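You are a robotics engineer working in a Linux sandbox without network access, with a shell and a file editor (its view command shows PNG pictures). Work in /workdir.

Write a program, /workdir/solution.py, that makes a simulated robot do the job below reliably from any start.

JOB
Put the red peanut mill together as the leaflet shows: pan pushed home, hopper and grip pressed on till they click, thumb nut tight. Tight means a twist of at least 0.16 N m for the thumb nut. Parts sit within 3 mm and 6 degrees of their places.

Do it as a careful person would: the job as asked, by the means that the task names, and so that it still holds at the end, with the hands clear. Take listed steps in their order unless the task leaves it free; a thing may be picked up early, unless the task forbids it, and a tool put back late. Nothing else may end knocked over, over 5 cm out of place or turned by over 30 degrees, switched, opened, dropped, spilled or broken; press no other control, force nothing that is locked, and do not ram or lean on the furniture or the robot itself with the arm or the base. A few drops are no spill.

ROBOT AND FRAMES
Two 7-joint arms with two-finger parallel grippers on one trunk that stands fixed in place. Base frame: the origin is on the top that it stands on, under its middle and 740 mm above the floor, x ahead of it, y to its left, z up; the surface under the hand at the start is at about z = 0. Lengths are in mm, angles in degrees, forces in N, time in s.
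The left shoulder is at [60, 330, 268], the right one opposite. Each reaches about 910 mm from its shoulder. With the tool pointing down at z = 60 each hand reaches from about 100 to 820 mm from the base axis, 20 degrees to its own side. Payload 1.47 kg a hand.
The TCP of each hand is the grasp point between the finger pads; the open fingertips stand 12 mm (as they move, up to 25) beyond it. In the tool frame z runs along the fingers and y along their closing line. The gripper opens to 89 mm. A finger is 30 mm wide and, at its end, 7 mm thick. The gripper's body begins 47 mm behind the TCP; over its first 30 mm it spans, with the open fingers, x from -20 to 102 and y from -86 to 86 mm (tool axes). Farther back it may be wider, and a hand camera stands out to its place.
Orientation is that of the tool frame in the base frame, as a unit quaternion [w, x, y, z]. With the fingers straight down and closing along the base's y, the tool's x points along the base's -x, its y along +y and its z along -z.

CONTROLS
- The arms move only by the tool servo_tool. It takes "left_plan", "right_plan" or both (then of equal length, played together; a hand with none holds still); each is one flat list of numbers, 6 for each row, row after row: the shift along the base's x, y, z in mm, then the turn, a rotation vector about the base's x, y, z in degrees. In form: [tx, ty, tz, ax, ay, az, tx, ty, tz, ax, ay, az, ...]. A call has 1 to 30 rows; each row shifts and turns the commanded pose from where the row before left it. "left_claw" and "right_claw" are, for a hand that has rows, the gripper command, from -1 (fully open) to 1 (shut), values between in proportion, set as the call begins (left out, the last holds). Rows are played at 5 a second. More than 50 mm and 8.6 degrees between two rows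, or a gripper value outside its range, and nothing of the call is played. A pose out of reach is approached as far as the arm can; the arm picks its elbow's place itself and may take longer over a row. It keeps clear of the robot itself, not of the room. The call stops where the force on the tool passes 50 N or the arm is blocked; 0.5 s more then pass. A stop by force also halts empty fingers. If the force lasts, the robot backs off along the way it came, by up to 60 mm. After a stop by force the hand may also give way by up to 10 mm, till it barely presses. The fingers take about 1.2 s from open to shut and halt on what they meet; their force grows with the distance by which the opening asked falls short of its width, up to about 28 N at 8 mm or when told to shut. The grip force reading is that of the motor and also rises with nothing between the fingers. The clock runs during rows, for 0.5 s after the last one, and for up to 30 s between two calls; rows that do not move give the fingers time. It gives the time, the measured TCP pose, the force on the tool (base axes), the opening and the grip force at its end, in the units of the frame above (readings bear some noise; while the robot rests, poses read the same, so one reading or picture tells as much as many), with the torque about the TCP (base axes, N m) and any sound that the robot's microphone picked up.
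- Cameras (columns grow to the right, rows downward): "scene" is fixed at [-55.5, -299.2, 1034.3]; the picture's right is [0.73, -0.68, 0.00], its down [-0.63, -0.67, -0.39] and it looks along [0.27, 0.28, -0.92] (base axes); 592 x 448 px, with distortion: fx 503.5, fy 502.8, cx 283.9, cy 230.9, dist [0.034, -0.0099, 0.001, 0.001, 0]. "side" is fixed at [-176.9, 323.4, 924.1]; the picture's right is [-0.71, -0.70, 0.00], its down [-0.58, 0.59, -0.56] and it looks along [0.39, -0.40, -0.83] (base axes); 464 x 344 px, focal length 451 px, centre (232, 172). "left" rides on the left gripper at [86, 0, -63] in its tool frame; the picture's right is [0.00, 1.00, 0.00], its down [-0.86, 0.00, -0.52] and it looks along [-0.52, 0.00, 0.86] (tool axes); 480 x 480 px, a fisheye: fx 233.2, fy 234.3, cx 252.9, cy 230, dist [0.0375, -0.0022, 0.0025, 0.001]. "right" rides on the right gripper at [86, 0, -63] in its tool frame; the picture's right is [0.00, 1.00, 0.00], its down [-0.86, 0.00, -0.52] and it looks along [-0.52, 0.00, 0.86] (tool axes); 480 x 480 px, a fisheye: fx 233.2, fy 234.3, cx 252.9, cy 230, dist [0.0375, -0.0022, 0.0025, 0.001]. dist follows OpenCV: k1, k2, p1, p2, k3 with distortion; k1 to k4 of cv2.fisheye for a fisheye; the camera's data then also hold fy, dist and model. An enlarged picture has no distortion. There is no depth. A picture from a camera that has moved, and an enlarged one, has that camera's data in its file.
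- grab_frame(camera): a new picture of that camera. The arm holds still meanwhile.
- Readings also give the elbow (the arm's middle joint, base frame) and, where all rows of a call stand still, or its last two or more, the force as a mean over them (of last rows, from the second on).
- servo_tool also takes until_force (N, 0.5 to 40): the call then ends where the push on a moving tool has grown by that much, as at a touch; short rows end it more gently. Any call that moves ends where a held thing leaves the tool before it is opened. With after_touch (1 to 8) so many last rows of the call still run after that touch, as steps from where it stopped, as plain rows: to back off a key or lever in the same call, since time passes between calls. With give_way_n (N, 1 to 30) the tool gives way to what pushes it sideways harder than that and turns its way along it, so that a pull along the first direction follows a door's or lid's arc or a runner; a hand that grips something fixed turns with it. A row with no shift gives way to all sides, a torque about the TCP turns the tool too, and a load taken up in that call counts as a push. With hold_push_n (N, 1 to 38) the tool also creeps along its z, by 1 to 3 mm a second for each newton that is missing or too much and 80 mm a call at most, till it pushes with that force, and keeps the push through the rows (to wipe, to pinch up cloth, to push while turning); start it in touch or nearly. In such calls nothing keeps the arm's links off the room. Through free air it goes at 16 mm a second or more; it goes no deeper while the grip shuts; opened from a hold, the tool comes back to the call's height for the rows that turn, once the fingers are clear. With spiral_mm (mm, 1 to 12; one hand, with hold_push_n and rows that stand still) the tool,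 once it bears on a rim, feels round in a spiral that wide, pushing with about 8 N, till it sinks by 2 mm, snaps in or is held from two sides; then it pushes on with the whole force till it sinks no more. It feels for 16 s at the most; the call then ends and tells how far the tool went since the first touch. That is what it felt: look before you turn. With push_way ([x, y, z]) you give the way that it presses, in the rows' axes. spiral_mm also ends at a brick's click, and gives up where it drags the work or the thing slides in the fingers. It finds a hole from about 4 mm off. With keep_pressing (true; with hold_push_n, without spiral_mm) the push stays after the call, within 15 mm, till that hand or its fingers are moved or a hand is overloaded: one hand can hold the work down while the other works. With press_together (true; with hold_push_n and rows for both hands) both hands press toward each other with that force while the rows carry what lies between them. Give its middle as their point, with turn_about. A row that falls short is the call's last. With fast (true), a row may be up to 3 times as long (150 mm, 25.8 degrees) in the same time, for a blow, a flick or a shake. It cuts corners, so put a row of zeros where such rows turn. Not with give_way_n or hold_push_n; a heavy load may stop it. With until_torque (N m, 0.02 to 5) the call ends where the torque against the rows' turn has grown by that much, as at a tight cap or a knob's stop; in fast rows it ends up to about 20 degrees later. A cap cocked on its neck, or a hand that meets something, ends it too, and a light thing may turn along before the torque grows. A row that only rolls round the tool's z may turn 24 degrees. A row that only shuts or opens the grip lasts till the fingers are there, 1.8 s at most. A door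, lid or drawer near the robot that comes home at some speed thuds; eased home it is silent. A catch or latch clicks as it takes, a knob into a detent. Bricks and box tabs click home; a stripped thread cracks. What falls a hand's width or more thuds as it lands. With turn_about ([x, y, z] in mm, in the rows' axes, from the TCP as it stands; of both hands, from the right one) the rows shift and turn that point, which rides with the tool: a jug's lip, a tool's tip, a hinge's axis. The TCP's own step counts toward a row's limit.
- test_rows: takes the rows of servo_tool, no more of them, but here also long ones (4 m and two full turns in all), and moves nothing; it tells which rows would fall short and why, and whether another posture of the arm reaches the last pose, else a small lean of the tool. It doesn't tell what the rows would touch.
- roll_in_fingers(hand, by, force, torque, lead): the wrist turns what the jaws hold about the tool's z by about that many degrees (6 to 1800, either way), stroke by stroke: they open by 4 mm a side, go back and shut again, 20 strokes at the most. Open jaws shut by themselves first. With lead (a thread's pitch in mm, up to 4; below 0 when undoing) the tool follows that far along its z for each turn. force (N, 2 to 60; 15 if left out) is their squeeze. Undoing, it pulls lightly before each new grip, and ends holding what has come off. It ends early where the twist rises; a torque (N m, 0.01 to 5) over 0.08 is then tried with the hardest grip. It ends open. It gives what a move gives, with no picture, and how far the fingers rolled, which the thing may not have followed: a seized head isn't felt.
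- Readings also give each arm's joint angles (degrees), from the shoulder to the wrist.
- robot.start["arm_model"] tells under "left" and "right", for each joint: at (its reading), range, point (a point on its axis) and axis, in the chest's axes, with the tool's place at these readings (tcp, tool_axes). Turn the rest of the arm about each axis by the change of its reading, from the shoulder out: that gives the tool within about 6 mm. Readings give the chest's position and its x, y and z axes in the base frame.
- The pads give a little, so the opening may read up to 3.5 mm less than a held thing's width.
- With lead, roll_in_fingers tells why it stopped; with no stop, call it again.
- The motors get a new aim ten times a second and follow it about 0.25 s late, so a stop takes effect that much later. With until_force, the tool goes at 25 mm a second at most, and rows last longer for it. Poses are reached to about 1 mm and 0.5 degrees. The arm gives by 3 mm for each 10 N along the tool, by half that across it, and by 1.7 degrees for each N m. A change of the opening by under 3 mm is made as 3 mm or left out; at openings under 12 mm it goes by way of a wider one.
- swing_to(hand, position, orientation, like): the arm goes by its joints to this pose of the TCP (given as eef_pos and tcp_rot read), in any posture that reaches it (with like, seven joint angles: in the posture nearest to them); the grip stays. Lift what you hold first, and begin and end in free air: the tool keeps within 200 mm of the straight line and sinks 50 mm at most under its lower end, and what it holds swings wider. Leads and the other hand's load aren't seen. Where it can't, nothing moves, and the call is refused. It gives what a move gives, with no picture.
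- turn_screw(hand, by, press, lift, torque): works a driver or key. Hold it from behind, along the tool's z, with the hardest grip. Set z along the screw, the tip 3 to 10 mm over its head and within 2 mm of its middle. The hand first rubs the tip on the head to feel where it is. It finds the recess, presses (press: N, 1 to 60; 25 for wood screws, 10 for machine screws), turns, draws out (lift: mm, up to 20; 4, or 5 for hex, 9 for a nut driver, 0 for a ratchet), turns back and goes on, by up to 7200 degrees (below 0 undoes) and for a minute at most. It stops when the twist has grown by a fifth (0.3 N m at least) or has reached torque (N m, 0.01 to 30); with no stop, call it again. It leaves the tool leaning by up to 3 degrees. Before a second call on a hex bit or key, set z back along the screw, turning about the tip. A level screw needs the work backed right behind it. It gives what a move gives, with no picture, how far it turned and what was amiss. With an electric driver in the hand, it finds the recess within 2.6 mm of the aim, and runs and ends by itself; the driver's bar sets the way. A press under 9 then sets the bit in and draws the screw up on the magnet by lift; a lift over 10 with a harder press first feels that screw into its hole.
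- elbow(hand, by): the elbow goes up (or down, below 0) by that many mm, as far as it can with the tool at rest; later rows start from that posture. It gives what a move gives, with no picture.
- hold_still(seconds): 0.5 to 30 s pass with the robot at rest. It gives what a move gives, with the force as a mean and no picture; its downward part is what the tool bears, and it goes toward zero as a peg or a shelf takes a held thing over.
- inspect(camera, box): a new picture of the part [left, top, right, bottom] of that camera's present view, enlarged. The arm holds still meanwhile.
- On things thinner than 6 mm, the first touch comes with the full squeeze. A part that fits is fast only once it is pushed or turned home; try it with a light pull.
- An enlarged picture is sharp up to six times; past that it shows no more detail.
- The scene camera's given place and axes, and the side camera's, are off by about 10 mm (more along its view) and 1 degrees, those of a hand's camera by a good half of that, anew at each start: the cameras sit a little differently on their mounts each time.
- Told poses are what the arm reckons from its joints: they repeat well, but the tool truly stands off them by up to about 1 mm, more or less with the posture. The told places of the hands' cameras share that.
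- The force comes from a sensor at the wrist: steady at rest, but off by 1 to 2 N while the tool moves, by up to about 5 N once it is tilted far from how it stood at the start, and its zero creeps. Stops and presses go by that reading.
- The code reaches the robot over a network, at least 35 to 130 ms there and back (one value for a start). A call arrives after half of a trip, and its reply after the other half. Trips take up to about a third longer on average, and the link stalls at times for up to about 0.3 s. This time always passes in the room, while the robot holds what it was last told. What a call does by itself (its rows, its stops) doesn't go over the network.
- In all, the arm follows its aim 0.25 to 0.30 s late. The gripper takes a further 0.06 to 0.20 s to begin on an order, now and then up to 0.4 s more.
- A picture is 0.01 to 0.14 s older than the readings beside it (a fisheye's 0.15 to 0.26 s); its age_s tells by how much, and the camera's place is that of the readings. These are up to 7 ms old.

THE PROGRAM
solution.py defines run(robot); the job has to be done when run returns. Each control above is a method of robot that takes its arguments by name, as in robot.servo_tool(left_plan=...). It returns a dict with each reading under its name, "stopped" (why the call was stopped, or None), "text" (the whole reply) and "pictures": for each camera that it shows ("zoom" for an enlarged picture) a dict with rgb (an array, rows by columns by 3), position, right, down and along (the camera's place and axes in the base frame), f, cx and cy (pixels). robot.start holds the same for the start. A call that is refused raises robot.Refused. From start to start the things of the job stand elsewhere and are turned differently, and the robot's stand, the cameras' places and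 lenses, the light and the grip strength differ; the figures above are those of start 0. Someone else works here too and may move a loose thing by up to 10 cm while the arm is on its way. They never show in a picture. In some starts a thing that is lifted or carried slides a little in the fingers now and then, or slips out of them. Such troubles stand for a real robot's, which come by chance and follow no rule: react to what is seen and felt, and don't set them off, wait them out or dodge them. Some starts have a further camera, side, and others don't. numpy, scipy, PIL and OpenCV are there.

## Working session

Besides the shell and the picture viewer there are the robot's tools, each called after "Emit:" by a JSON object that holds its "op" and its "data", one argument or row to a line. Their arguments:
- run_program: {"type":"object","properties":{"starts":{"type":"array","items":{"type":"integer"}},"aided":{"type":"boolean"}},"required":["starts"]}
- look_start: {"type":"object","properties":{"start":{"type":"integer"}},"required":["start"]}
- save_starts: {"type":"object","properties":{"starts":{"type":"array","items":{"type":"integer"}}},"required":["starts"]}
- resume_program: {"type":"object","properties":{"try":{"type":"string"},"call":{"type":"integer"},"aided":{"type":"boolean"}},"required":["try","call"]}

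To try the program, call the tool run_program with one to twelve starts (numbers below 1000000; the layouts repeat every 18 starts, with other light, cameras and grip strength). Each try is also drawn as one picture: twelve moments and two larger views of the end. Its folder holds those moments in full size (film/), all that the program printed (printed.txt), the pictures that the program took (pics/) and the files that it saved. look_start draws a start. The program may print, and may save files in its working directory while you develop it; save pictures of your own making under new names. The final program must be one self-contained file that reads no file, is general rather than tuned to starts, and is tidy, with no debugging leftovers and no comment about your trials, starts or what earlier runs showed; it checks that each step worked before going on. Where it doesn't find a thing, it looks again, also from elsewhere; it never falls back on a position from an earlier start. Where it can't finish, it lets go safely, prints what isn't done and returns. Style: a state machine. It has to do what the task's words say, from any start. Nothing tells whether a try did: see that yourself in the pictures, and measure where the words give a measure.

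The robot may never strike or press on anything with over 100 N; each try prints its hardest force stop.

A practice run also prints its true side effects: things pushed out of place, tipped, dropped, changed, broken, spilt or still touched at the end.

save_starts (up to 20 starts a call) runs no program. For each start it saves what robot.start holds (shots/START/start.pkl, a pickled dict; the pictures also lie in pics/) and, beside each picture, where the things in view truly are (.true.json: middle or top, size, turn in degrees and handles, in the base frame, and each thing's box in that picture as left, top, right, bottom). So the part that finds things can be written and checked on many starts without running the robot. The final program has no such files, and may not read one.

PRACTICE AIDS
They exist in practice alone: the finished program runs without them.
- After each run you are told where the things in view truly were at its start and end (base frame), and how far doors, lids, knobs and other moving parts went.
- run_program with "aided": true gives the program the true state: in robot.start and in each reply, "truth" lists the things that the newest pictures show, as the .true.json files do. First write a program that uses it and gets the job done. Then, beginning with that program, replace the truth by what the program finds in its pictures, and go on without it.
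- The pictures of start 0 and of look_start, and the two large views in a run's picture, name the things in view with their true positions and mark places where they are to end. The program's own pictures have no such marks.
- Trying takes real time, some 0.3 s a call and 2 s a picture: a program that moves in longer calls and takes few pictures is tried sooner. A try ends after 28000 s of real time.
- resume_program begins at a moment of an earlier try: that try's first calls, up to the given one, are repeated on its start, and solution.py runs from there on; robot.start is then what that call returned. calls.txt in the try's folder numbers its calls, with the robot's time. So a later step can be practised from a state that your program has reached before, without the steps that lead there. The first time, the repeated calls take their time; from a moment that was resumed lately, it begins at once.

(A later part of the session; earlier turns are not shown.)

```bash
cd /workdir && ls && wc -l src/*.py tools/*.py
```

```text
pics
runs
shots
solution.py
src
start0
tools
view
    95 src/a_head.py
   161 src/b1_shapes.py
    87 src/b2_models.py
   196 src/b3_vision.py
    88 src/c_arm.py
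   103 src/d_rig.py
   157 src/e_space.py
   102 src/f_find.py
    54 src/g1_world.py
    66 src/g2_locate.py
   134 src/h_scout.py
   180 src/i_plan.py
    40 tools/ba.py
    68 tools/base.py
    45 tools/dev.py
    58 tools/exp.py
    52 tools/exp2.py
    82 tools/exp3.py
    11 tools/h_lookup.py
    31 tools/harness0.py
    14 tools/mont.py
    25 tools/ortho.py
    18 tools/sheet.py
    18 tools/t1.py
    10 tools/t2.py
    17 tools/t3.py
    37 tools/t4.py
    13 tools/t_find.py
    14 tools/t_find2.py
    12 tools/t_plan.py
    35 tools/tri.py
  2023 total
```

```bash
cd /workdir && cat src/a_head.py src/b1_shapes.py src/b2_models.py
```

```text
"""Assembles the peanut mill as its leaflet shows.

Lengths are in mm, angles in degrees, poses are 4 x 4 matrices in the robot's base frame.
"""
import functools
import itertools
from collections import Counter, namedtuple

import cv2
import numpy as np
from scipy.linalg import block_diag
from scipy.ndimage import map_coordinates
from scipy.optimize import least_squares
from scipy.spatial.transform import Rotation

HANDS = ("left", "right")
EX, EY, EZ = np.eye(3)


# ---------------------------------------------------------------- poses

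def unit(v):
    v = np.asarray(v, float)
    return v / (np.linalg.norm(v, axis=-1, keepdims=True) + 1e-12)


def pose(position=(0, 0, 0), rotation=None):
    T = np.eye(4)
    T[:3, 3] = position
    if rotation is not None:
        T[:3, :3] = rotation
    return T


def shift(x=0.0, y=0.0, z=0.0):
    return pose((x, y, z))


def turn(axis, degrees, about=(0, 0, 0)):
    R = Rotation.from_rotvec(unit(axis) * degrees, degrees=True).as_matrix()
    return pose(np.asarray(about, float) - R @ about, R)


def inv(T):
    return pose(-T[:3, :3].T @ T[:3, 3], T[:3, :3].T)


def apply(T, points):
    return np.asarray(points, float) @ T[:3, :3].T + T[:3, 3]


def rotvec(R):
    return Rotation.from_matrix(R[..., :3, :3]).as_rotvec(degrees=True)


def twist(x):
    """The pose of a shift and a rotation vector in radians."""
    return pose(x[:3], Rotation.from_rotvec(x[3:6]).as_matrix())


def angle(a, b):
    return float(np.degrees(np.arccos(np.clip(unit(a) @ unit(b), -1, 1))))


def heading(v):
    return float(np.degrees(np.arctan2(v[1], v[0])))


def wrap(degrees, period=360):
    return (degrees + period / 2) % period - period / 2


def gap(A, B):
    """The distance and the angle between two poses."""
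    return (float(np.linalg.norm(A[:3, 3] - B[:3, 3])),
            float(np.linalg.norm(rotvec(A[:3, :3] @ B[:3, :3].T))))


def aligning(a, b, about=(0, 0, 0)):
    """The shortest turn that takes direction a to direction b."""
    axis = np.cross(a, b)
    if np.linalg.norm(axis) < 1e-9:
        axis = np.cross(a, (0.6, 0.48, 0.64))
    return turn(axis, angle(a, b), about)


def blend(A, B, s):
    R = Rotation.from_rotvec(s * rotvec(B[:3, :3] @ A[:3, :3].T), degrees=True).as_matrix()
    return pose(A[:3, 3] + s * (B[:3, 3] - A[:3, 3]), R @ A[:3, :3])


def tool_down(position, yaw=0.0, lean=0.0):
    """Fingers down; the camera looks toward yaw, and the tips lean that way."""
    return pose(position) @ turn(EZ, yaw) @ turn(EY, 180 - lean)


# ---------------------------------------------------------------- solid shapes

SMOOTH = np.cos(np.radians(21))


def arc(radius, start=0.0, end=360.0, centre=(0, 0), count=None):
    count = count or max(4, int(abs(end - start) / 10) + 1)
    a = np.radians(np.linspace(start, end, count, endpoint=abs(end - start) < 360))
    return np.c_[np.cos(a), np.sin(a)] * radius + centre


def rectangle(x0, x1, y0, y1):
    return np.array([(x0, y0), (x1, y0), (x1, y1), (x0, y1)], float)


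def along_loop(loop, spacing):
    """Evenly spaced points of a closed polygon, and its direction there."""
    steps = np.roll(loop, -1, 0) - loop
    ends = np.cumsum(np.linalg.norm(steps, axis=1))
    count = max(4, int(ends[-1] / spacing))
    s = (np.arange(count) + 0.5) * ends[-1] / count
    i = np.searchsorted(ends, s)
    return loop[i] + steps[i] - unit(steps[i]) * (ends[i] - s)[:, None], unit(steps[i])


def corners(loop):
    steps = unit(np.roll(loop, -1, 0) - loop)
    return loop[np.sum(steps * np.roll(steps, 1, 0), 1) < SMOOTH]


class Outline:
    """The signed distance to a flat figure: one polygon less the others."""

    def __init__(self, loops):
        self.loops = [np.asarray(loop, float) for loop in loops]
        self.low, self.high = self.loops[0].min(0) - 12, self.loops[0].max(0) + 12
        self.cell = max(0.2, (self.high - self.low).max() / 700)
        mask = np.zeros(np.ceil((self.high - self.low) / self.cell).astype(int)[::-1] + 1, np.uint8)
        for i, loop in enumerate(self.loops):
            cv2.fillPoly(mask, [np.round((loop - self.low) / self.cell * 16).astype(np.int32)], int(i == 0), shift=4)
        outside, inside = (cv2.distanceTransform(m, cv2.DIST_L2, 0) for m in (1 - mask, mask))
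        self.field = (outside - inside + mask) * self.cell

    def distance(self, uv):
        near = np.clip(uv, self.low, self.high)
        value = map_coordinates(self.field, ((near - self.low) / self.cell).T[::-1], order=1, mode="nearest")
        beyond = np.maximum(np.abs(uv - (self.low + self.high) / 2) - (self.high - self.low) / 2 + 12, 0)
        return np.where(np.any(near != uv, 1), np.maximum(value, np.hypot(*beyond.T)), value)


class Prism:
    def __init__(self, loops, bottom, top, edges=True):
        self.outline, self.bottom, self.top, self.edges = Outline(loops), bottom, top, edges
        self.box = np.r_[self.outline.low + 12, bottom], np.r_[self.outline.high - 12, top]

    def distance(self, p):
        a, b = self.outline.distance(p[:, :2]), np.maximum(self.bottom - p[:, 2], p[:, 2] - self.top)
        return np.where((a > 0) & (b > 0), np.hypot(a, b), np.maximum(a, b))

    def creases(self, spacing):
        """Rows of a point and the edge's direction."""
        heights = along_loop(np.array([(0, self.bottom), (0, self.top)], float), spacing)[0][:, 1]
        for loop in self.outline.loops:
            points, ways = along_loop(loop, spacing)
            yield from ([*p, z, *w, 0] for z in (self.bottom, self.top) for p, w in zip(points, ways))
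            yield from ([*c, z, 0, 0, 1] for c in corners(loop) for z in heights[:len(heights) // 2])

    def contours(self, eye, spacing):
        return np.zeros((0, 6))


class Lathe:
    """A counter-clockwise profile of (radius, height), spun about an upright axis."""

    def __init__(self, profile, centre=(0, 0), edges=True):
        self.profile, self.centre, self.edges = np.array(profile, float), np.array(centre, float), edges
        self.outline = Outline([np.where(self.profile == (0, np.nan), -3, self.profile)])
        radius, top = self.profile.max(0)
        self.box = np.r_[self.centre - radius, self.profile[:, 1].min()], np.r_[self.centre + radius, top]

    def distance(self, p):
        return self.outline.distance(np.c_[np.hypot(*(p[:, :2] - self.centre).T), p[:, 2]])

    def creases(self, spacing):
        for radius, z in corners(self.profile):
            if radius:
                ring = arc(1, count=max(12, int(2 * np.pi * radius / spacing)))
                yield from ([*(self.centre + radius * c), z, -c[1], c[0], 0] for c in ring)

    def contours(self, eye, spacing):
        """Where the surface turns away from the eye."""
        points, ways = along_loop(self.profile, spacing)
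        keep = (points[:, 0] > 0) & (ways[:, 1] > 0.05)
        (r, z), (nz, nr) = points[keep].T, (ways[keep] * (-1, 1)).T
        side = eye[:2] - self.centre
        cos = (nr * r - nz * (eye[2] - z)) / (nr * np.hypot(*side) + 1e-9)
        r, z, nr, nz, cos = (np.tile(v[np.abs(cos) < 1], 2) for v in (r, z, nr, nz, cos))
        a = np.arctan2(side[1], side[0]) + np.arccos(cos) * np.repeat((1, -1), len(cos) // 2)
        out = np.c_[np.cos(a), np.sin(a)]
        p = np.c_[self.centre + out * r[:, None], z]
        rows = [np.c_[p, unit(np.cross(np.c_[out * nr[:, None], nz], p - eye))]]
        steps = unit(np.roll(self.profile, -1, 0) - self.profile)
        for (r, z), below, above in zip(self.profile, np.roll(steps, 1, 0), steps):
            if r and SMOOTH <= below @ above:
                out = arc(1, count=int(2 * np.pi * r / spacing))
                p = np.c_[self.centre + out * r, np.full(len(out), z)]
                facing = [np.sum(np.c_[out * w[1], np.full(len(out), -w[0])] * (eye - p), 1) for w in (below, above)]
                rows.append(np.c_[p, -out[:, 1], out[:, 0], 0 * p[:, 2]][facing[0] * facing[1] < 0])
        return np.vstack(rows)


def block(x0, x1, y0, y1, z0, z1, edges=True):
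    return Prism([rectangle(x0, x1, y0, y1)], z0, z1, edges)


class Body:
    """A union of shapes, with the edges that it shows to a camera."""

    def __init__(self, shapes, spacing=1.5):
        self.shapes, self.spacing = shapes, spacing
        self.low = np.min([s.box[0] for s in shapes], 0)
        self.high = np.max([s.box[1] for s in shapes], 0)
        self.centre, self.radius = (self.low + self.high) / 2, np.linalg.norm(self.high - self.low) / 2
        rows = np.array([row for s in shapes if s.edges for row in s.creases(spacing)], float).reshape(-1, 6)
        a = unit(np.cross(rows[:, 3:], (0.36, 0.48, 0.8)))
        ring = arc(max(0.9, spacing / 4), 3, 363, count=32)
        around = rows[:, None, :3] + ring[:, :1] * a[:, None] + ring[:, 1:] * np.cross(rows[:, 3:], a)[:, None]
        filled = (self.distance(around.reshape(-1, 3), 2) < 0.08).reshape(-1, 32).sum(1)
        self.creases = rows[(np.abs(filled - 17) > 2) & (filled < 29)]

    def distance(self, p, limit=60.0):
        """The signed distance of points, cut off at the limit."""
        d = np.full(len(p), float(limit))
        close = np.flatnonzero(np.all((p > self.low - limit) & (p < self.high + limit), 1))
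        for shape in self.shapes if len(close) else ():
            near = close[np.all((p[close] > shape.box[0] - limit) & (p[close] < shape.box[1] + limit), 1)]
            if len(near):
                d[near] = np.minimum(d[near], shape.distance(p[near]))
        return d

    def hides(self, points, eye, depth=0.35):
        """Whether the body lies between each point and the eye."""
        ways = unit(eye - points)
        middle = np.sum((self.centre - points) * ways, 1)
        half = np.sqrt(np.maximum(0, self.radius ** 2 + middle ** 2 - np.sum((self.centre - points) ** 2, 1)))
        first = np.maximum(middle - half, 0.6)
        last = np.minimum(middle + half, np.linalg.norm(eye - points, axis=1) - 12)
        hit = np.flatnonzero((half > 0) & (last > first))
        s = first[hit, None] + (last - first)[hit, None] * np.linspace(0, 1, 48) ** 1.5
        samples = points[hit, None] + s[..., None] * ways[hit, None]
        hidden = np.zeros(len(points), bool)
        hidden[hit] = (self.distance(samples.reshape(-1, 3), 1) < -depth).reshape(-1, 48).any(1)
        return hidden

    def edges(self, eye, most=None):
        rows = np.vstack([self.creases] + [s.contours(eye, self.spacing) for s in self.shapes if s.edges])
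        if most and len(rows) > most:
            rows = rows[np.linspace(0, len(rows) - 1, most).astype(int)]
        return rows[~self.hides(rows[:, :3], eye)]


# ---------------------------------------------------------------- the mill, its parts and its surroundings
# A part's origin is on its underside, on its axis. The mill's front is its -y.

BOARD_TOP = 8.0
ROD_TOP = 164.5
CRANK_THROW = 75.0


def mill_body():
    plate = np.vstack([arc(14, a, a + 90, c) for a, c in
                       ((0, (48, 41)), (90, (-48, 41)), (180, (-48, -81)), (270, (48, -81)))])
    wall = np.array([(27.3, 36), (27.3, -33), (30.3, -40), (39, -40), (39, 43)])
    outlets = [arc(4.5, centre=c, count=20) for c in arc(14.5, count=4)]
    socket = np.vstack([arc(33, 10.1, 169.9, count=20), arc(26.1, 167.2, 12.8, count=20)])
    return Body([Prism([plate], 0, 10), Prism([np.vstack([wall, wall[::-1] * (-1, 1)])], 10, 54),
                 Prism([rectangle(-39, 39, -40, 43)] + outlets, 54, 62),
                 Prism([socket], 62, 74), Prism([-socket], 62, 74),
                 Lathe([(0, 62), (3, 62), (3, ROD_TOP - 1), (2, ROD_TOP), (0, ROD_TOP)])], 2.5)


def pan_body():
    outer = [(-26, 0), (26, 0), (26, 72), (23, 75), (-23, 75), (-26, 72)]
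    return Body([Prism([outer, rectangle(-23.1, 23.1, 3, 71)], 4, 36), Prism([outer], 0, 4),
                 block(-7, 7, -30, 0, 9, 35)], 2.0)


def auger_body():
    bore = arc(3.3, count=20)
    return Body([Lathe([(3.3, 0), (16.2, 0), (17.2, 1), (17.2, 4), (9.4, 24), (9.4, 81.3), (3.3, 81.3)]),
                 Prism([rectangle(-6.5, 6.5, -6.5, 6.5), bore], 81.3, 89.8),
                 Prism([rectangle(-5.3, 5.3, -5.3, 5.3), bore], 89, 91),
                 Lathe([(4, 28), (15.3, 28), (15.3, 55), (4, 55)], edges=False)])


def crank_body():
    outline = np.vstack([arc(14.5, 28.9, 331.1, count=30), arc(11, -140.5, 140.5, (CRANK_THROW, 0), count=28)])
    return Body([Prism([outline, rectangle(-6.8, 6.8, -6.8, 6.8)], 0, 10),
                 Lathe([(0, 10), (4, 10), (4, 24.8), (2.8, 26), (0, 26)], (CRANK_THROW, 0))])


BODIES = {
    "mill": mill_body(),
    "pan": pan_body(),
    "burr": Body([Lathe([(18, 0), (24.5, 0), (25.5, 1), (25.5, 22.8), (24.3, 24), (21.4, 24)]),
                  block(24, 33.6, -5, 5, 0, 11.2), block(-33.6, -24, -5, 5, 0, 11.2)]),
    "auger": auger_body(),
    "hopper": Body([Lathe([(25.9, 0), (29.5, 0), (29.5, 56), (25.9, 56)])], 2.0),
    "cover": Body([Lathe([(10, 0), (24.4, 0), (25.4, 1), (25.4, 7), (29.5, 7), (29.5, 16.5), (28, 18), (10, 18)])]),
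    "crank": crank_body(),
    "nut": Body([Lathe([(3.3, 0), (9, 0), (9, 4), (13.4, 4), (13.4, 15), (3.3, 15)])], 1.0),
    "grip": Body([Lathe([(0, 17), (4.3, 17), (4.3, 0), (12, 0), (12, 18), (14.5, 24), (14.5, 30.5), (13.6, 33.2),
                         (12, 35.2), (9.6, 36.6), (6, 38), (0, 38)])], 1.0),
    "board": Body([block(-310, 310, -140, 140, 0, BOARD_TOP)], 12.0),
    "fittings": Body([block(125, 135, 30, 80, BOARD_TOP, 16), block(175, 185, 30, 80, BOARD_TOP, 16),
                      Lathe([(0, BOARD_TOP), (2.8, BOARD_TOP), (2.8, 24), (0, 24)], (215, -70))]),
    "leaflet": Body([Prism([[(0, 0), (193, 0), (150, 263), (146, 265)]], -210, 210)], 12.0),
}

# The table, the robot's stand and the feet of its arms, in the base frame.
TABLE = Body([block(-90, 900, -900, 900, -40, 0, False)])
STAND = Body([Lathe([(0, 0), (52, 0), (52, 50), (36, 76), (24, 100), (0, 100)]), block(-115, 80, -27, 27, 100, 121),
              Lathe([(0, 120), (20, 120), (24, 300), (45, 700), (0, 700)], (-14, 0))], 4.0)
FOOT = Body([Lathe([(0, 0), (64, 0), (64, 10), (50, 10), (50, 320), (0, 320)])], 4.0)

# Where each part belongs, in the mill's frame.
SEATS = {"mill": shift(), "pan": shift(0, -39, 10), "burr": shift(z=62), "auger": shift(z=62), "hopper": shift(z=74),
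         "cover": shift(z=123), "crank": shift(z=143.3), "nut": shift(z=154), "grip": shift(CRANK_THROW, 0, 154)}


# ---------------------------------------------------------------- the gripper, in the tool's frame

FULL_OPENING = 88.8
FINGER = Body([block(-15.5, 15.5, 0.3, 7.5, -38, 0.3, False), block(-12, 12, 6, 13, -50, -7, False),
               block(-15, 15, 3, 45, -85, -38, False)])
PALM = Body([block(-26, 33, -56, 56, -150, -44, False)])


def fingertip(opening):
    """How far the fingertips stand beyond the TCP."""
    return float(np.sqrt(54.7 ** 2 - (opening / 2 - 9.4) ** 2) - 30)


def gripper_screens(tool, opening):
    finger = shift(0, opening / 2, fingertip(opening))
    return [(FINGER, tool @ finger), (FINGER, tool @ turn(EZ, 180) @ finger), (PALM, tool)]
```

```bash
cd /workdir && cat src/b3_vision.py src/c_arm.py
```

```text
# ---------------------------------------------------------------- pictures and pose fitting

class View:
    """A picture with its camera's pose, and what of the robot stands in front of the lens."""

    def __init__(self, picture, camera, screens=()):
        self.rgb, self.camera, self.screens = picture["rgb"], camera, list(screens)
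        self.focal = np.array([picture["f"], picture.get("fy", picture["f"])])
        self.middle = np.array([picture["cx"], picture["cy"]])
        self.fisheye = picture["dist"] if picture.get("model") == "fisheye" else None
        self.cache = {}

    @property
    def eye(self):
        return self.camera[:3, 3]

    def project(self, points):
        p = (np.atleast_2d(points) - self.eye) @ self.camera[:3, :3]
        if self.fisheye is None:
            return p[:, :2] / np.maximum(p[:, 2:], 1) * self.focal + self.middle
        r = np.hypot(p[:, 0], p[:, 1]) + 1e-9
        t = np.arctan2(r, p[:, 2])
        bent = t * np.polyval([*self.fisheye[::-1], 1], t * t)
        return p[:, :2] * (bent / r)[:, None] * self.focal + self.middle

    def covers(self, uv, border=3):
        inside = np.all((uv > border) & (uv < np.array(self.rgb.shape[1::-1]) - 1 - border), 1)
        if self.fisheye is not None:
            inside &= np.linalg.norm((uv - self.middle) / self.focal, axis=1) < 1.08
        return inside

    def scale(self, point):
        """Pixels for each mm at a point."""
        return self.focal[0] / np.linalg.norm(point - self.eye)

    def tones(self):
        return np.log(self.rgb.astype(np.float32) + 30)

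    def slopes(self, blur):
        """The picture's gradients and their noise."""
        if blur not in self.cache:
            smooth = cv2.GaussianBlur(self.tones(), (0, 0), blur)
            gx, gy = (cv2.Sobel(smooth, cv2.CV_32F, *d, scale=blur / 8) for d in ((1, 0), (0, 1)))
            noise = np.median(np.sqrt(np.sum(gx[::3, ::3] ** 2 + gy[::3, ::3] ** 2, 2)))
            self.cache[blur] = gx, gy, float(np.clip(noise, 0.003, 0.012))
        return self.cache[blur]

    def profiles(self, uv, normals, offsets, blur):
        """How clear an edge crosses each normal at each offset, from 0 to 1."""
        gx, gy, noise = self.slopes(blur)
        at = (uv[:, None] + offsets[:, None] * normals[:, None]).astype(np.float32)
        gx, gy = (cv2.remap(g, at, None, cv2.INTER_LINEAR) for g in (gx, gy))
        nx, ny = normals.T[:, :, None, None]
        across, along = np.sum((gx * nx + gy * ny) ** 2, 2), np.sum((gx * ny - gy * nx) ** 2, 2)
        strength = np.sqrt(np.maximum(0, across - 4 * along - noise ** 2))
        return np.sqrt(across), strength / (strength + 4 * noise)


def visible_edges(pieces, T, view, others=(), most=900):
    """Edge points and directions, in the base frame, of pieces (body, pose) that move with T."""
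    placed = [(body, T @ at) for body, at in pieces]
    found = []
    for i, (body, at) in enumerate(placed):
        rows = body.edges(apply(inv(at), view.eye), most)
        points, ways = apply(at, rows[:, :3]), rows[:, 3:] @ at[:3, :3].T
        keep = view.covers(view.project(points)) & (np.abs(np.sum(unit(points - view.eye) * ways, 1)) < 0.97)
        for cover, where in placed[:i] + placed[i + 1:] + list(others) + view.screens:
            back = inv(where)
            keep[keep] = ~cover.hides(apply(back, points[keep]), apply(back, view.eye))
        found.append(np.c_[points, ways][keep])
    return np.vstack(found)


class Trace:
    """The edges that one view shows near a model's edges, and how the model's edges move with its pose."""

    def __init__(self, view, rows, pivot, reach):
        points = rows[:, :3]
        self.scale = view.scale(points.mean(0))
        self.uv = view.project(points)
        flow = np.stack([view.project(points + 0.1 * e) - self.uv for e in np.eye(3)], 2) * 10
        normals = unit(np.einsum("nij,nj->ni", flow, rows[:, 3:]))[:, ::-1] * (1, -1)
        push = np.einsum("ni,nij->nj", normals, flow)
        self.jacobian = np.c_[push, np.cross(points - pivot, push)]
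        span = max(4.0, reach * self.scale)
        self.step = 2.0 if span > 45 else 1.0
        self.offsets = np.arange(-np.ceil(span / self.step), np.ceil(span / self.step) + 1) * self.step
        height, clear = view.profiles(self.uv, normals, self.offsets, 1.8 if span > 45 else 1.1)
        before, here, after = height[:, :-2], height[:, 1:-1], height[:, 2:]
        peak = (here > before) & (here >= after)
        self.peaks = np.pad(clear[:, 1:-1] * peak, ((0, 0), (1, 1)))
        exact = self.offsets[1:-1] + self.step * (after - before) / (2 * np.maximum(2 * here - before - after, 1e-9))
        best = np.argsort(-self.peaks[:, 1:-1], 1)[:, :7]
        self.places = np.take_along_axis(exact * peak, best, 1)
        self.weights = np.take_along_axis(self.peaks[:, 1:-1], best, 1)

    def merits(self, moves, width):
        """For many small moves of the model, how near its edges come to those of the picture."""
        near = np.exp(-0.5 * ((self.offsets[:, None, None] - self.places) / max(width * self.scale, 1)) ** 2)
        table = (near * self.weights).max(2)
        table[[0, -1]] = 0
        index = np.clip(np.rint((moves @ self.jacobian.T - self.offsets[0]) / self.step), 0, len(table) - 1)
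        return table[index.astype(int), np.arange(table.shape[1])].mean(1)

    def pull(self, move, width):
        """The weight and the miss in pixels of each edge point."""
        miss = self.places - (self.jacobian @ move)[:, None]
        width = max(width * self.scale, 0.7)
        near = self.weights * np.exp(-0.5 * (miss / width) ** 2)
        total = near.sum(1) + 1e-9
        return total / (total + 0.15) / (width ** 2 + 1), np.sum(near * miss, 1) / total

    def support(self, move):
        miss = self.places - (self.jacobian @ move)[:, None]
        return (self.weights * np.exp(-0.5 * (miss / max(0.4 * self.scale, 0.9)) ** 2)).max(1).mean()


class Fit:
    """The pose at which a model's edges match those of some views."""

    def __init__(self, pieces, guess, views, spread, others=(), pivot=None, play=0.5, frame=np.eye(4)):
        """spread: how far the guess may be off, in mm along and degrees about the axes of the frame."""
        self.pose, self.score, self.scores, self.information = guess, 0.0, [0.0], np.zeros((6, 6))
        centre = pieces[0][0].centre if pivot is None else pivot
        sigma = np.r_[spread[:3], np.radians(spread[3:])] + 1e-4
        wide = min(30.0, 2 * (sigma[:3].max() + 0.6 * pieces[0][0].radius * sigma[3:].max()))
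        scatter = np.kron(np.eye(2), frame[:3, :3]) * sigma
        prior = np.linalg.inv(scatter @ scatter.T)
        stages = (max(wide, 4.0), 250), (max(wide / 3, 3.0), 400), (2.5, 700), (1.5, 900)
        for stage, (reach, most) in enumerate(stages):
            self.pivot = apply(self.pose, centre)
            seen = [(view, visible_edges(pieces, self.pose, view, others, most)) for view in views]
            traces = [Trace(view, rows, self.pivot, reach) for view, rows in seen if len(rows) > 12]
            if not traces:
                return
            off = np.r_[self.pivot - apply(guess, centre), np.radians(rotvec(self.pose @ inv(guess)))]
            if stage < 2:
                move = self.explore(traces, off, prior, scatter / (1 + 1.5 * stage), reach)
                moves = self.settle(traces, move, off, prior, play, (reach / 12, reach / 20))
            else:
                moves = self.settle(traces, np.zeros(6), off, prior, play, (reach / 3.5, reach / 5, reach / 8))
            self.pose = pose(self.pivot) @ twist(moves[0]) @ pose(-self.pivot) @ self.pose
        self.scores = [trace.support(move) for trace, move in zip(traces, moves[1:])]
        self.score = float(np.mean(self.scores))

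    @staticmethod
    def explore(traces, off, prior, scatter, reach):
        """A random search that narrows down on the best moves."""
        random = np.random.default_rng(0)
        best = np.zeros((1, 6))
        for count, narrow, width in ((1500, 1.0, 1 / 7), (700, 0.35, 1 / 11), (500, 0.15, 1 / 18)):
            moves = np.vstack([best, best[np.arange(count) % len(best)] +
                               random.normal(size=(count, 6)) @ scatter.T * narrow])
            merit = np.mean([trace.merits(moves, reach * width) for trace in traces], 0)
            best = moves[np.argsort(0.002 * np.sum((moves + off) @ prior * (moves + off), 1) - merit)[:20]]
        return best[0]

    def settle(self, traces, move, off, prior, play, widths):
        """Weighted least squares; each camera may stand off its told place by about the play."""
        size = 6 + 3 * len(traces)
        x = np.r_[move, np.zeros(size - 6)]
        prior = block_diag(prior, np.eye(size - 6) / (play if len(traces) > 1 else 1e-3) ** 2)
        maps = [np.c_[np.eye(6), np.eye(6, 3) @ np.eye(3, size - 6, 3 * i)] for i in range(len(traces))]
        for width in np.repeat(widths, 4):
            H, g = np.zeros((size, size)), np.zeros(size)
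            for trace, M in zip(traces, maps):
                weight, miss = trace.pull(M @ x, width)
                J = trace.jacobian @ M
                H, g = H + 0.4 * J.T @ (J * weight[:, None]), g + 0.4 * J.T @ (weight * miss)
            x = x + np.linalg.solve(H + prior, g - prior @ (x + np.r_[off, np.zeros(size - 6)]))
        self.information = H[:6, :6]
        return [x[:6]] + [M @ x for M in maps]


def solve_mount(sightings, mount, mill):
    """A camera's true pose on its hand and the mill's pose, from the mill's fits in views from several sides.

    A sighting is the tool's pose and the fit that was made with the camera on the given mount.
    """
    def unpack(x):
        return mount @ twist(x[:6]), pose(x[6:9]) @ mill @ turn(EZ, np.degrees(x[9]))

    def misses(x):
        truly, place = unpack(x)
        found = [x[:3] / 6, x[3:6] / 0.012, [(place[2, 3] - BOARD_TOP) / 0.4]]
        for tool, fit in sightings:
            drift = tool @ mount @ inv(truly) @ inv(tool) @ place @ inv(fit.pose)
            miss = np.r_[apply(drift, fit.pivot) - fit.pivot, np.radians(rotvec(drift))]
            doubt = np.linalg.inv(fit.information + 1e-6 * np.eye(6)) * 9 + np.diag([0.5] * 3 + [0.002] * 3) ** 2
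            found.append(np.linalg.solve(np.linalg.cholesky(doubt), miss))
        return np.concatenate(found)

    result = least_squares(misses, np.zeros(10), loss="soft_l1", x_scale=[1, 1, 1, .005, .005, .005, 1, 1, 1, .005])
    return *unpack(result.x), float(np.sqrt(np.mean(result.fun ** 2)))


# ---------------------------------------------------------------- arm kinematics

class Arm:
    """Forward and inverse kinematics of one arm, for many postures at once."""

    EASY = np.array([45.0, -15.0, -10.0, 120.0, 0.0, 80.0, 0.0])
    STIFFNESS = np.array([0.15, 0.6, 1.0, 0.3, 0.7, 0.3, 0.05])
    LIMITS = np.array([(-120, 170), (-105, 105), (-170, 170), (20, 174), (-175, 175), (-70, 140), (-175, 175)]).T
    SEEDS = np.array([[0, -20, 0, 125, 0, 80, 0], [50, -50, -60, 125, -40, 80, 0], [-50, -50, 60, 125, 40, 80, 0],
                      [0, -10, 0, 150, 100, 60, 0], [0, -10, 0, 150, -100, 60, 0],
                      [0, -10, 0, 155, 150, -30, 0], [0, -10, 0, 155, -150, -30, 0]], float)

    def __init__(self, model, chest):
        self.at = np.array(model["at"])
        self.low, self.high = np.clip(np.array(model["range"]).T, *self.LIMITS)
        self.points = apply(chest, model["point"])
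        self.axes = unit(model["axis"]) @ chest[:3, :3].T
        u, _, v = np.linalg.svd(np.array(model["tool_axes"]).T)
        self.tool = chest @ pose(model["tcp"], u @ v)
        self.cross = np.array([np.cross(a, np.eye(3)).T for a in self.axes])

    def chain(self, q):
        """The tool's poses, and the points and axes of the joints."""
        q = np.radians(np.atleast_2d(q) - self.at)
        R, t = np.tile(np.eye(3), (len(q), 1, 1)), np.zeros((len(q), 3))
        points, axes = [], []
        for i, K in enumerate(self.cross):
            points.append(R @ self.points[i] + t)
            axes.append(R @ self.axes[i])
            s, c = np.sin(q[:, i])[:, None, None], np.cos(q[:, i])[:, None, None]
            R = R @ (np.eye(3) + s * K + (1 - c) * (K @ K))
            t = points[-1] - R @ self.points[i]
        T = np.tile(np.eye(4), (len(q), 1, 1))
        T[:, :3, :3], T[:, :3, 3] = R, t
        return T @ self.tool, np.stack(points, 1), np.stack(axes, 1)

    def margin(self, q):
        return np.minimum(q - self.low, self.high - q).min(-1)

    def solve(self, goals, q, steps=25, relax=0.0):
        """Postures for the goals, starting from q; relax draws them toward an easy one."""
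        q = np.array(np.broadcast_to(q, (max(len(goals), len(np.atleast_2d(q))), 7)), float)
        for step in range(steps + 1):
            T, points, axes = self.chain(q)
            swing = rotvec(goals[:, :3, :3] @ T[:, :3, :3].transpose(0, 2, 1))
            error = np.c_[(goals[:, :3, 3] - T[:, :3, 3]) / 4, swing]
            size = np.linalg.norm(error, axis=1)
            if step == steps or (not relax and size.max() < 0.05):
                return q, size < 0.3
            arms = np.cross(axes, T[:, None, :3, 3] - points) * np.radians(1) / 4
            J = np.concatenate([arms, axes], 2).transpose(0, 2, 1)
            pull = np.zeros_like(q)
            if relax and step < steps - 4:
                pull = self.STIFFNESS * (self.EASY - q) * 0.25
                pull += np.maximum(0, self.low + 22 - q) - np.maximum(0, q - self.high + 22)
                pull = np.clip(pull * relax, -12, 12)
            error = error * np.minimum(1, 35 / (size + 1e-9))[:, None] - np.einsum("nij,nj->ni", J, pull)
            x = np.linalg.solve(J @ J.transpose(0, 2, 1) + 0.003 * np.eye(6), error[..., None])[..., 0]
            q = np.clip(q + pull + np.einsum("nij,ni->nj", J, x), self.low + 1, self.high - 1)

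    def postures(self, goals):
        """Several postures for each goal: the goals' indices and the joint angles."""
        index = np.repeat(np.arange(len(goals)), len(self.SEEDS))
        q = np.tile(self.SEEDS, (len(goals), 1))
        wrist = goals[index, :3, 3] - 200 * goals[index, :3, 2] - self.points[0]
        q[:, 0] += np.degrees(np.arctan2(wrist[:, 1], wrist[:, 0])) * self.axes[0, 2]
        T, _, axes = self.chain(q)
        across, wanted = T[:, :3, 0], goals[index, :3, 0]
        roll = np.arctan2(np.sum(np.cross(across, wanted) * axes[:, 6], 1), np.sum(across * wanted, 1))
        q[:, 6] = np.clip(np.degrees(roll), -150, 150)
        q, reached = self.solve(goals[index], q, 28, 1.0)
        return index[reached], q[reached]

    def balls(self, q):
        """The tool's poses, and spheres round the links from the shoulder to the flange."""
        T, p, axes = self.chain(q)
        forearm, last = unit(axes[:, 4] * np.sum(axes[:, 4] * (p[:, 4] - p[:, 3]), 1)[:, None]), T[:, :3, 2]
        centres = ([p[:, 1] + t * (p[:, 2] - p[:, 1]) for t in (0, 0.35, 0.7)] + [p[:, 3]] +
                   [p[:, 4] - s * forearm for s in (290, 210, 135, 65, 0)] + [p[:, 6] - s * last for s in (95, 35)])
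        radii = np.broadcast_to(np.array([80, 72, 68, 85, 62, 54, 52, 52, 58, 48, 46])[:, None], (len(T), 11, 1))
        return T, np.concatenate([np.stack(centres, 1), radii], 2)

    def strain(self, q):
        """How far a posture is from an easy one and how near to the joints' ends."""
        near = np.maximum(0, 25 - np.minimum(q - self.low, self.high - q))
        return (self.STIFFNESS * (q - self.EASY) ** 2).sum(-1) / 4000 + (near ** 2).sum(-1) / 150
```

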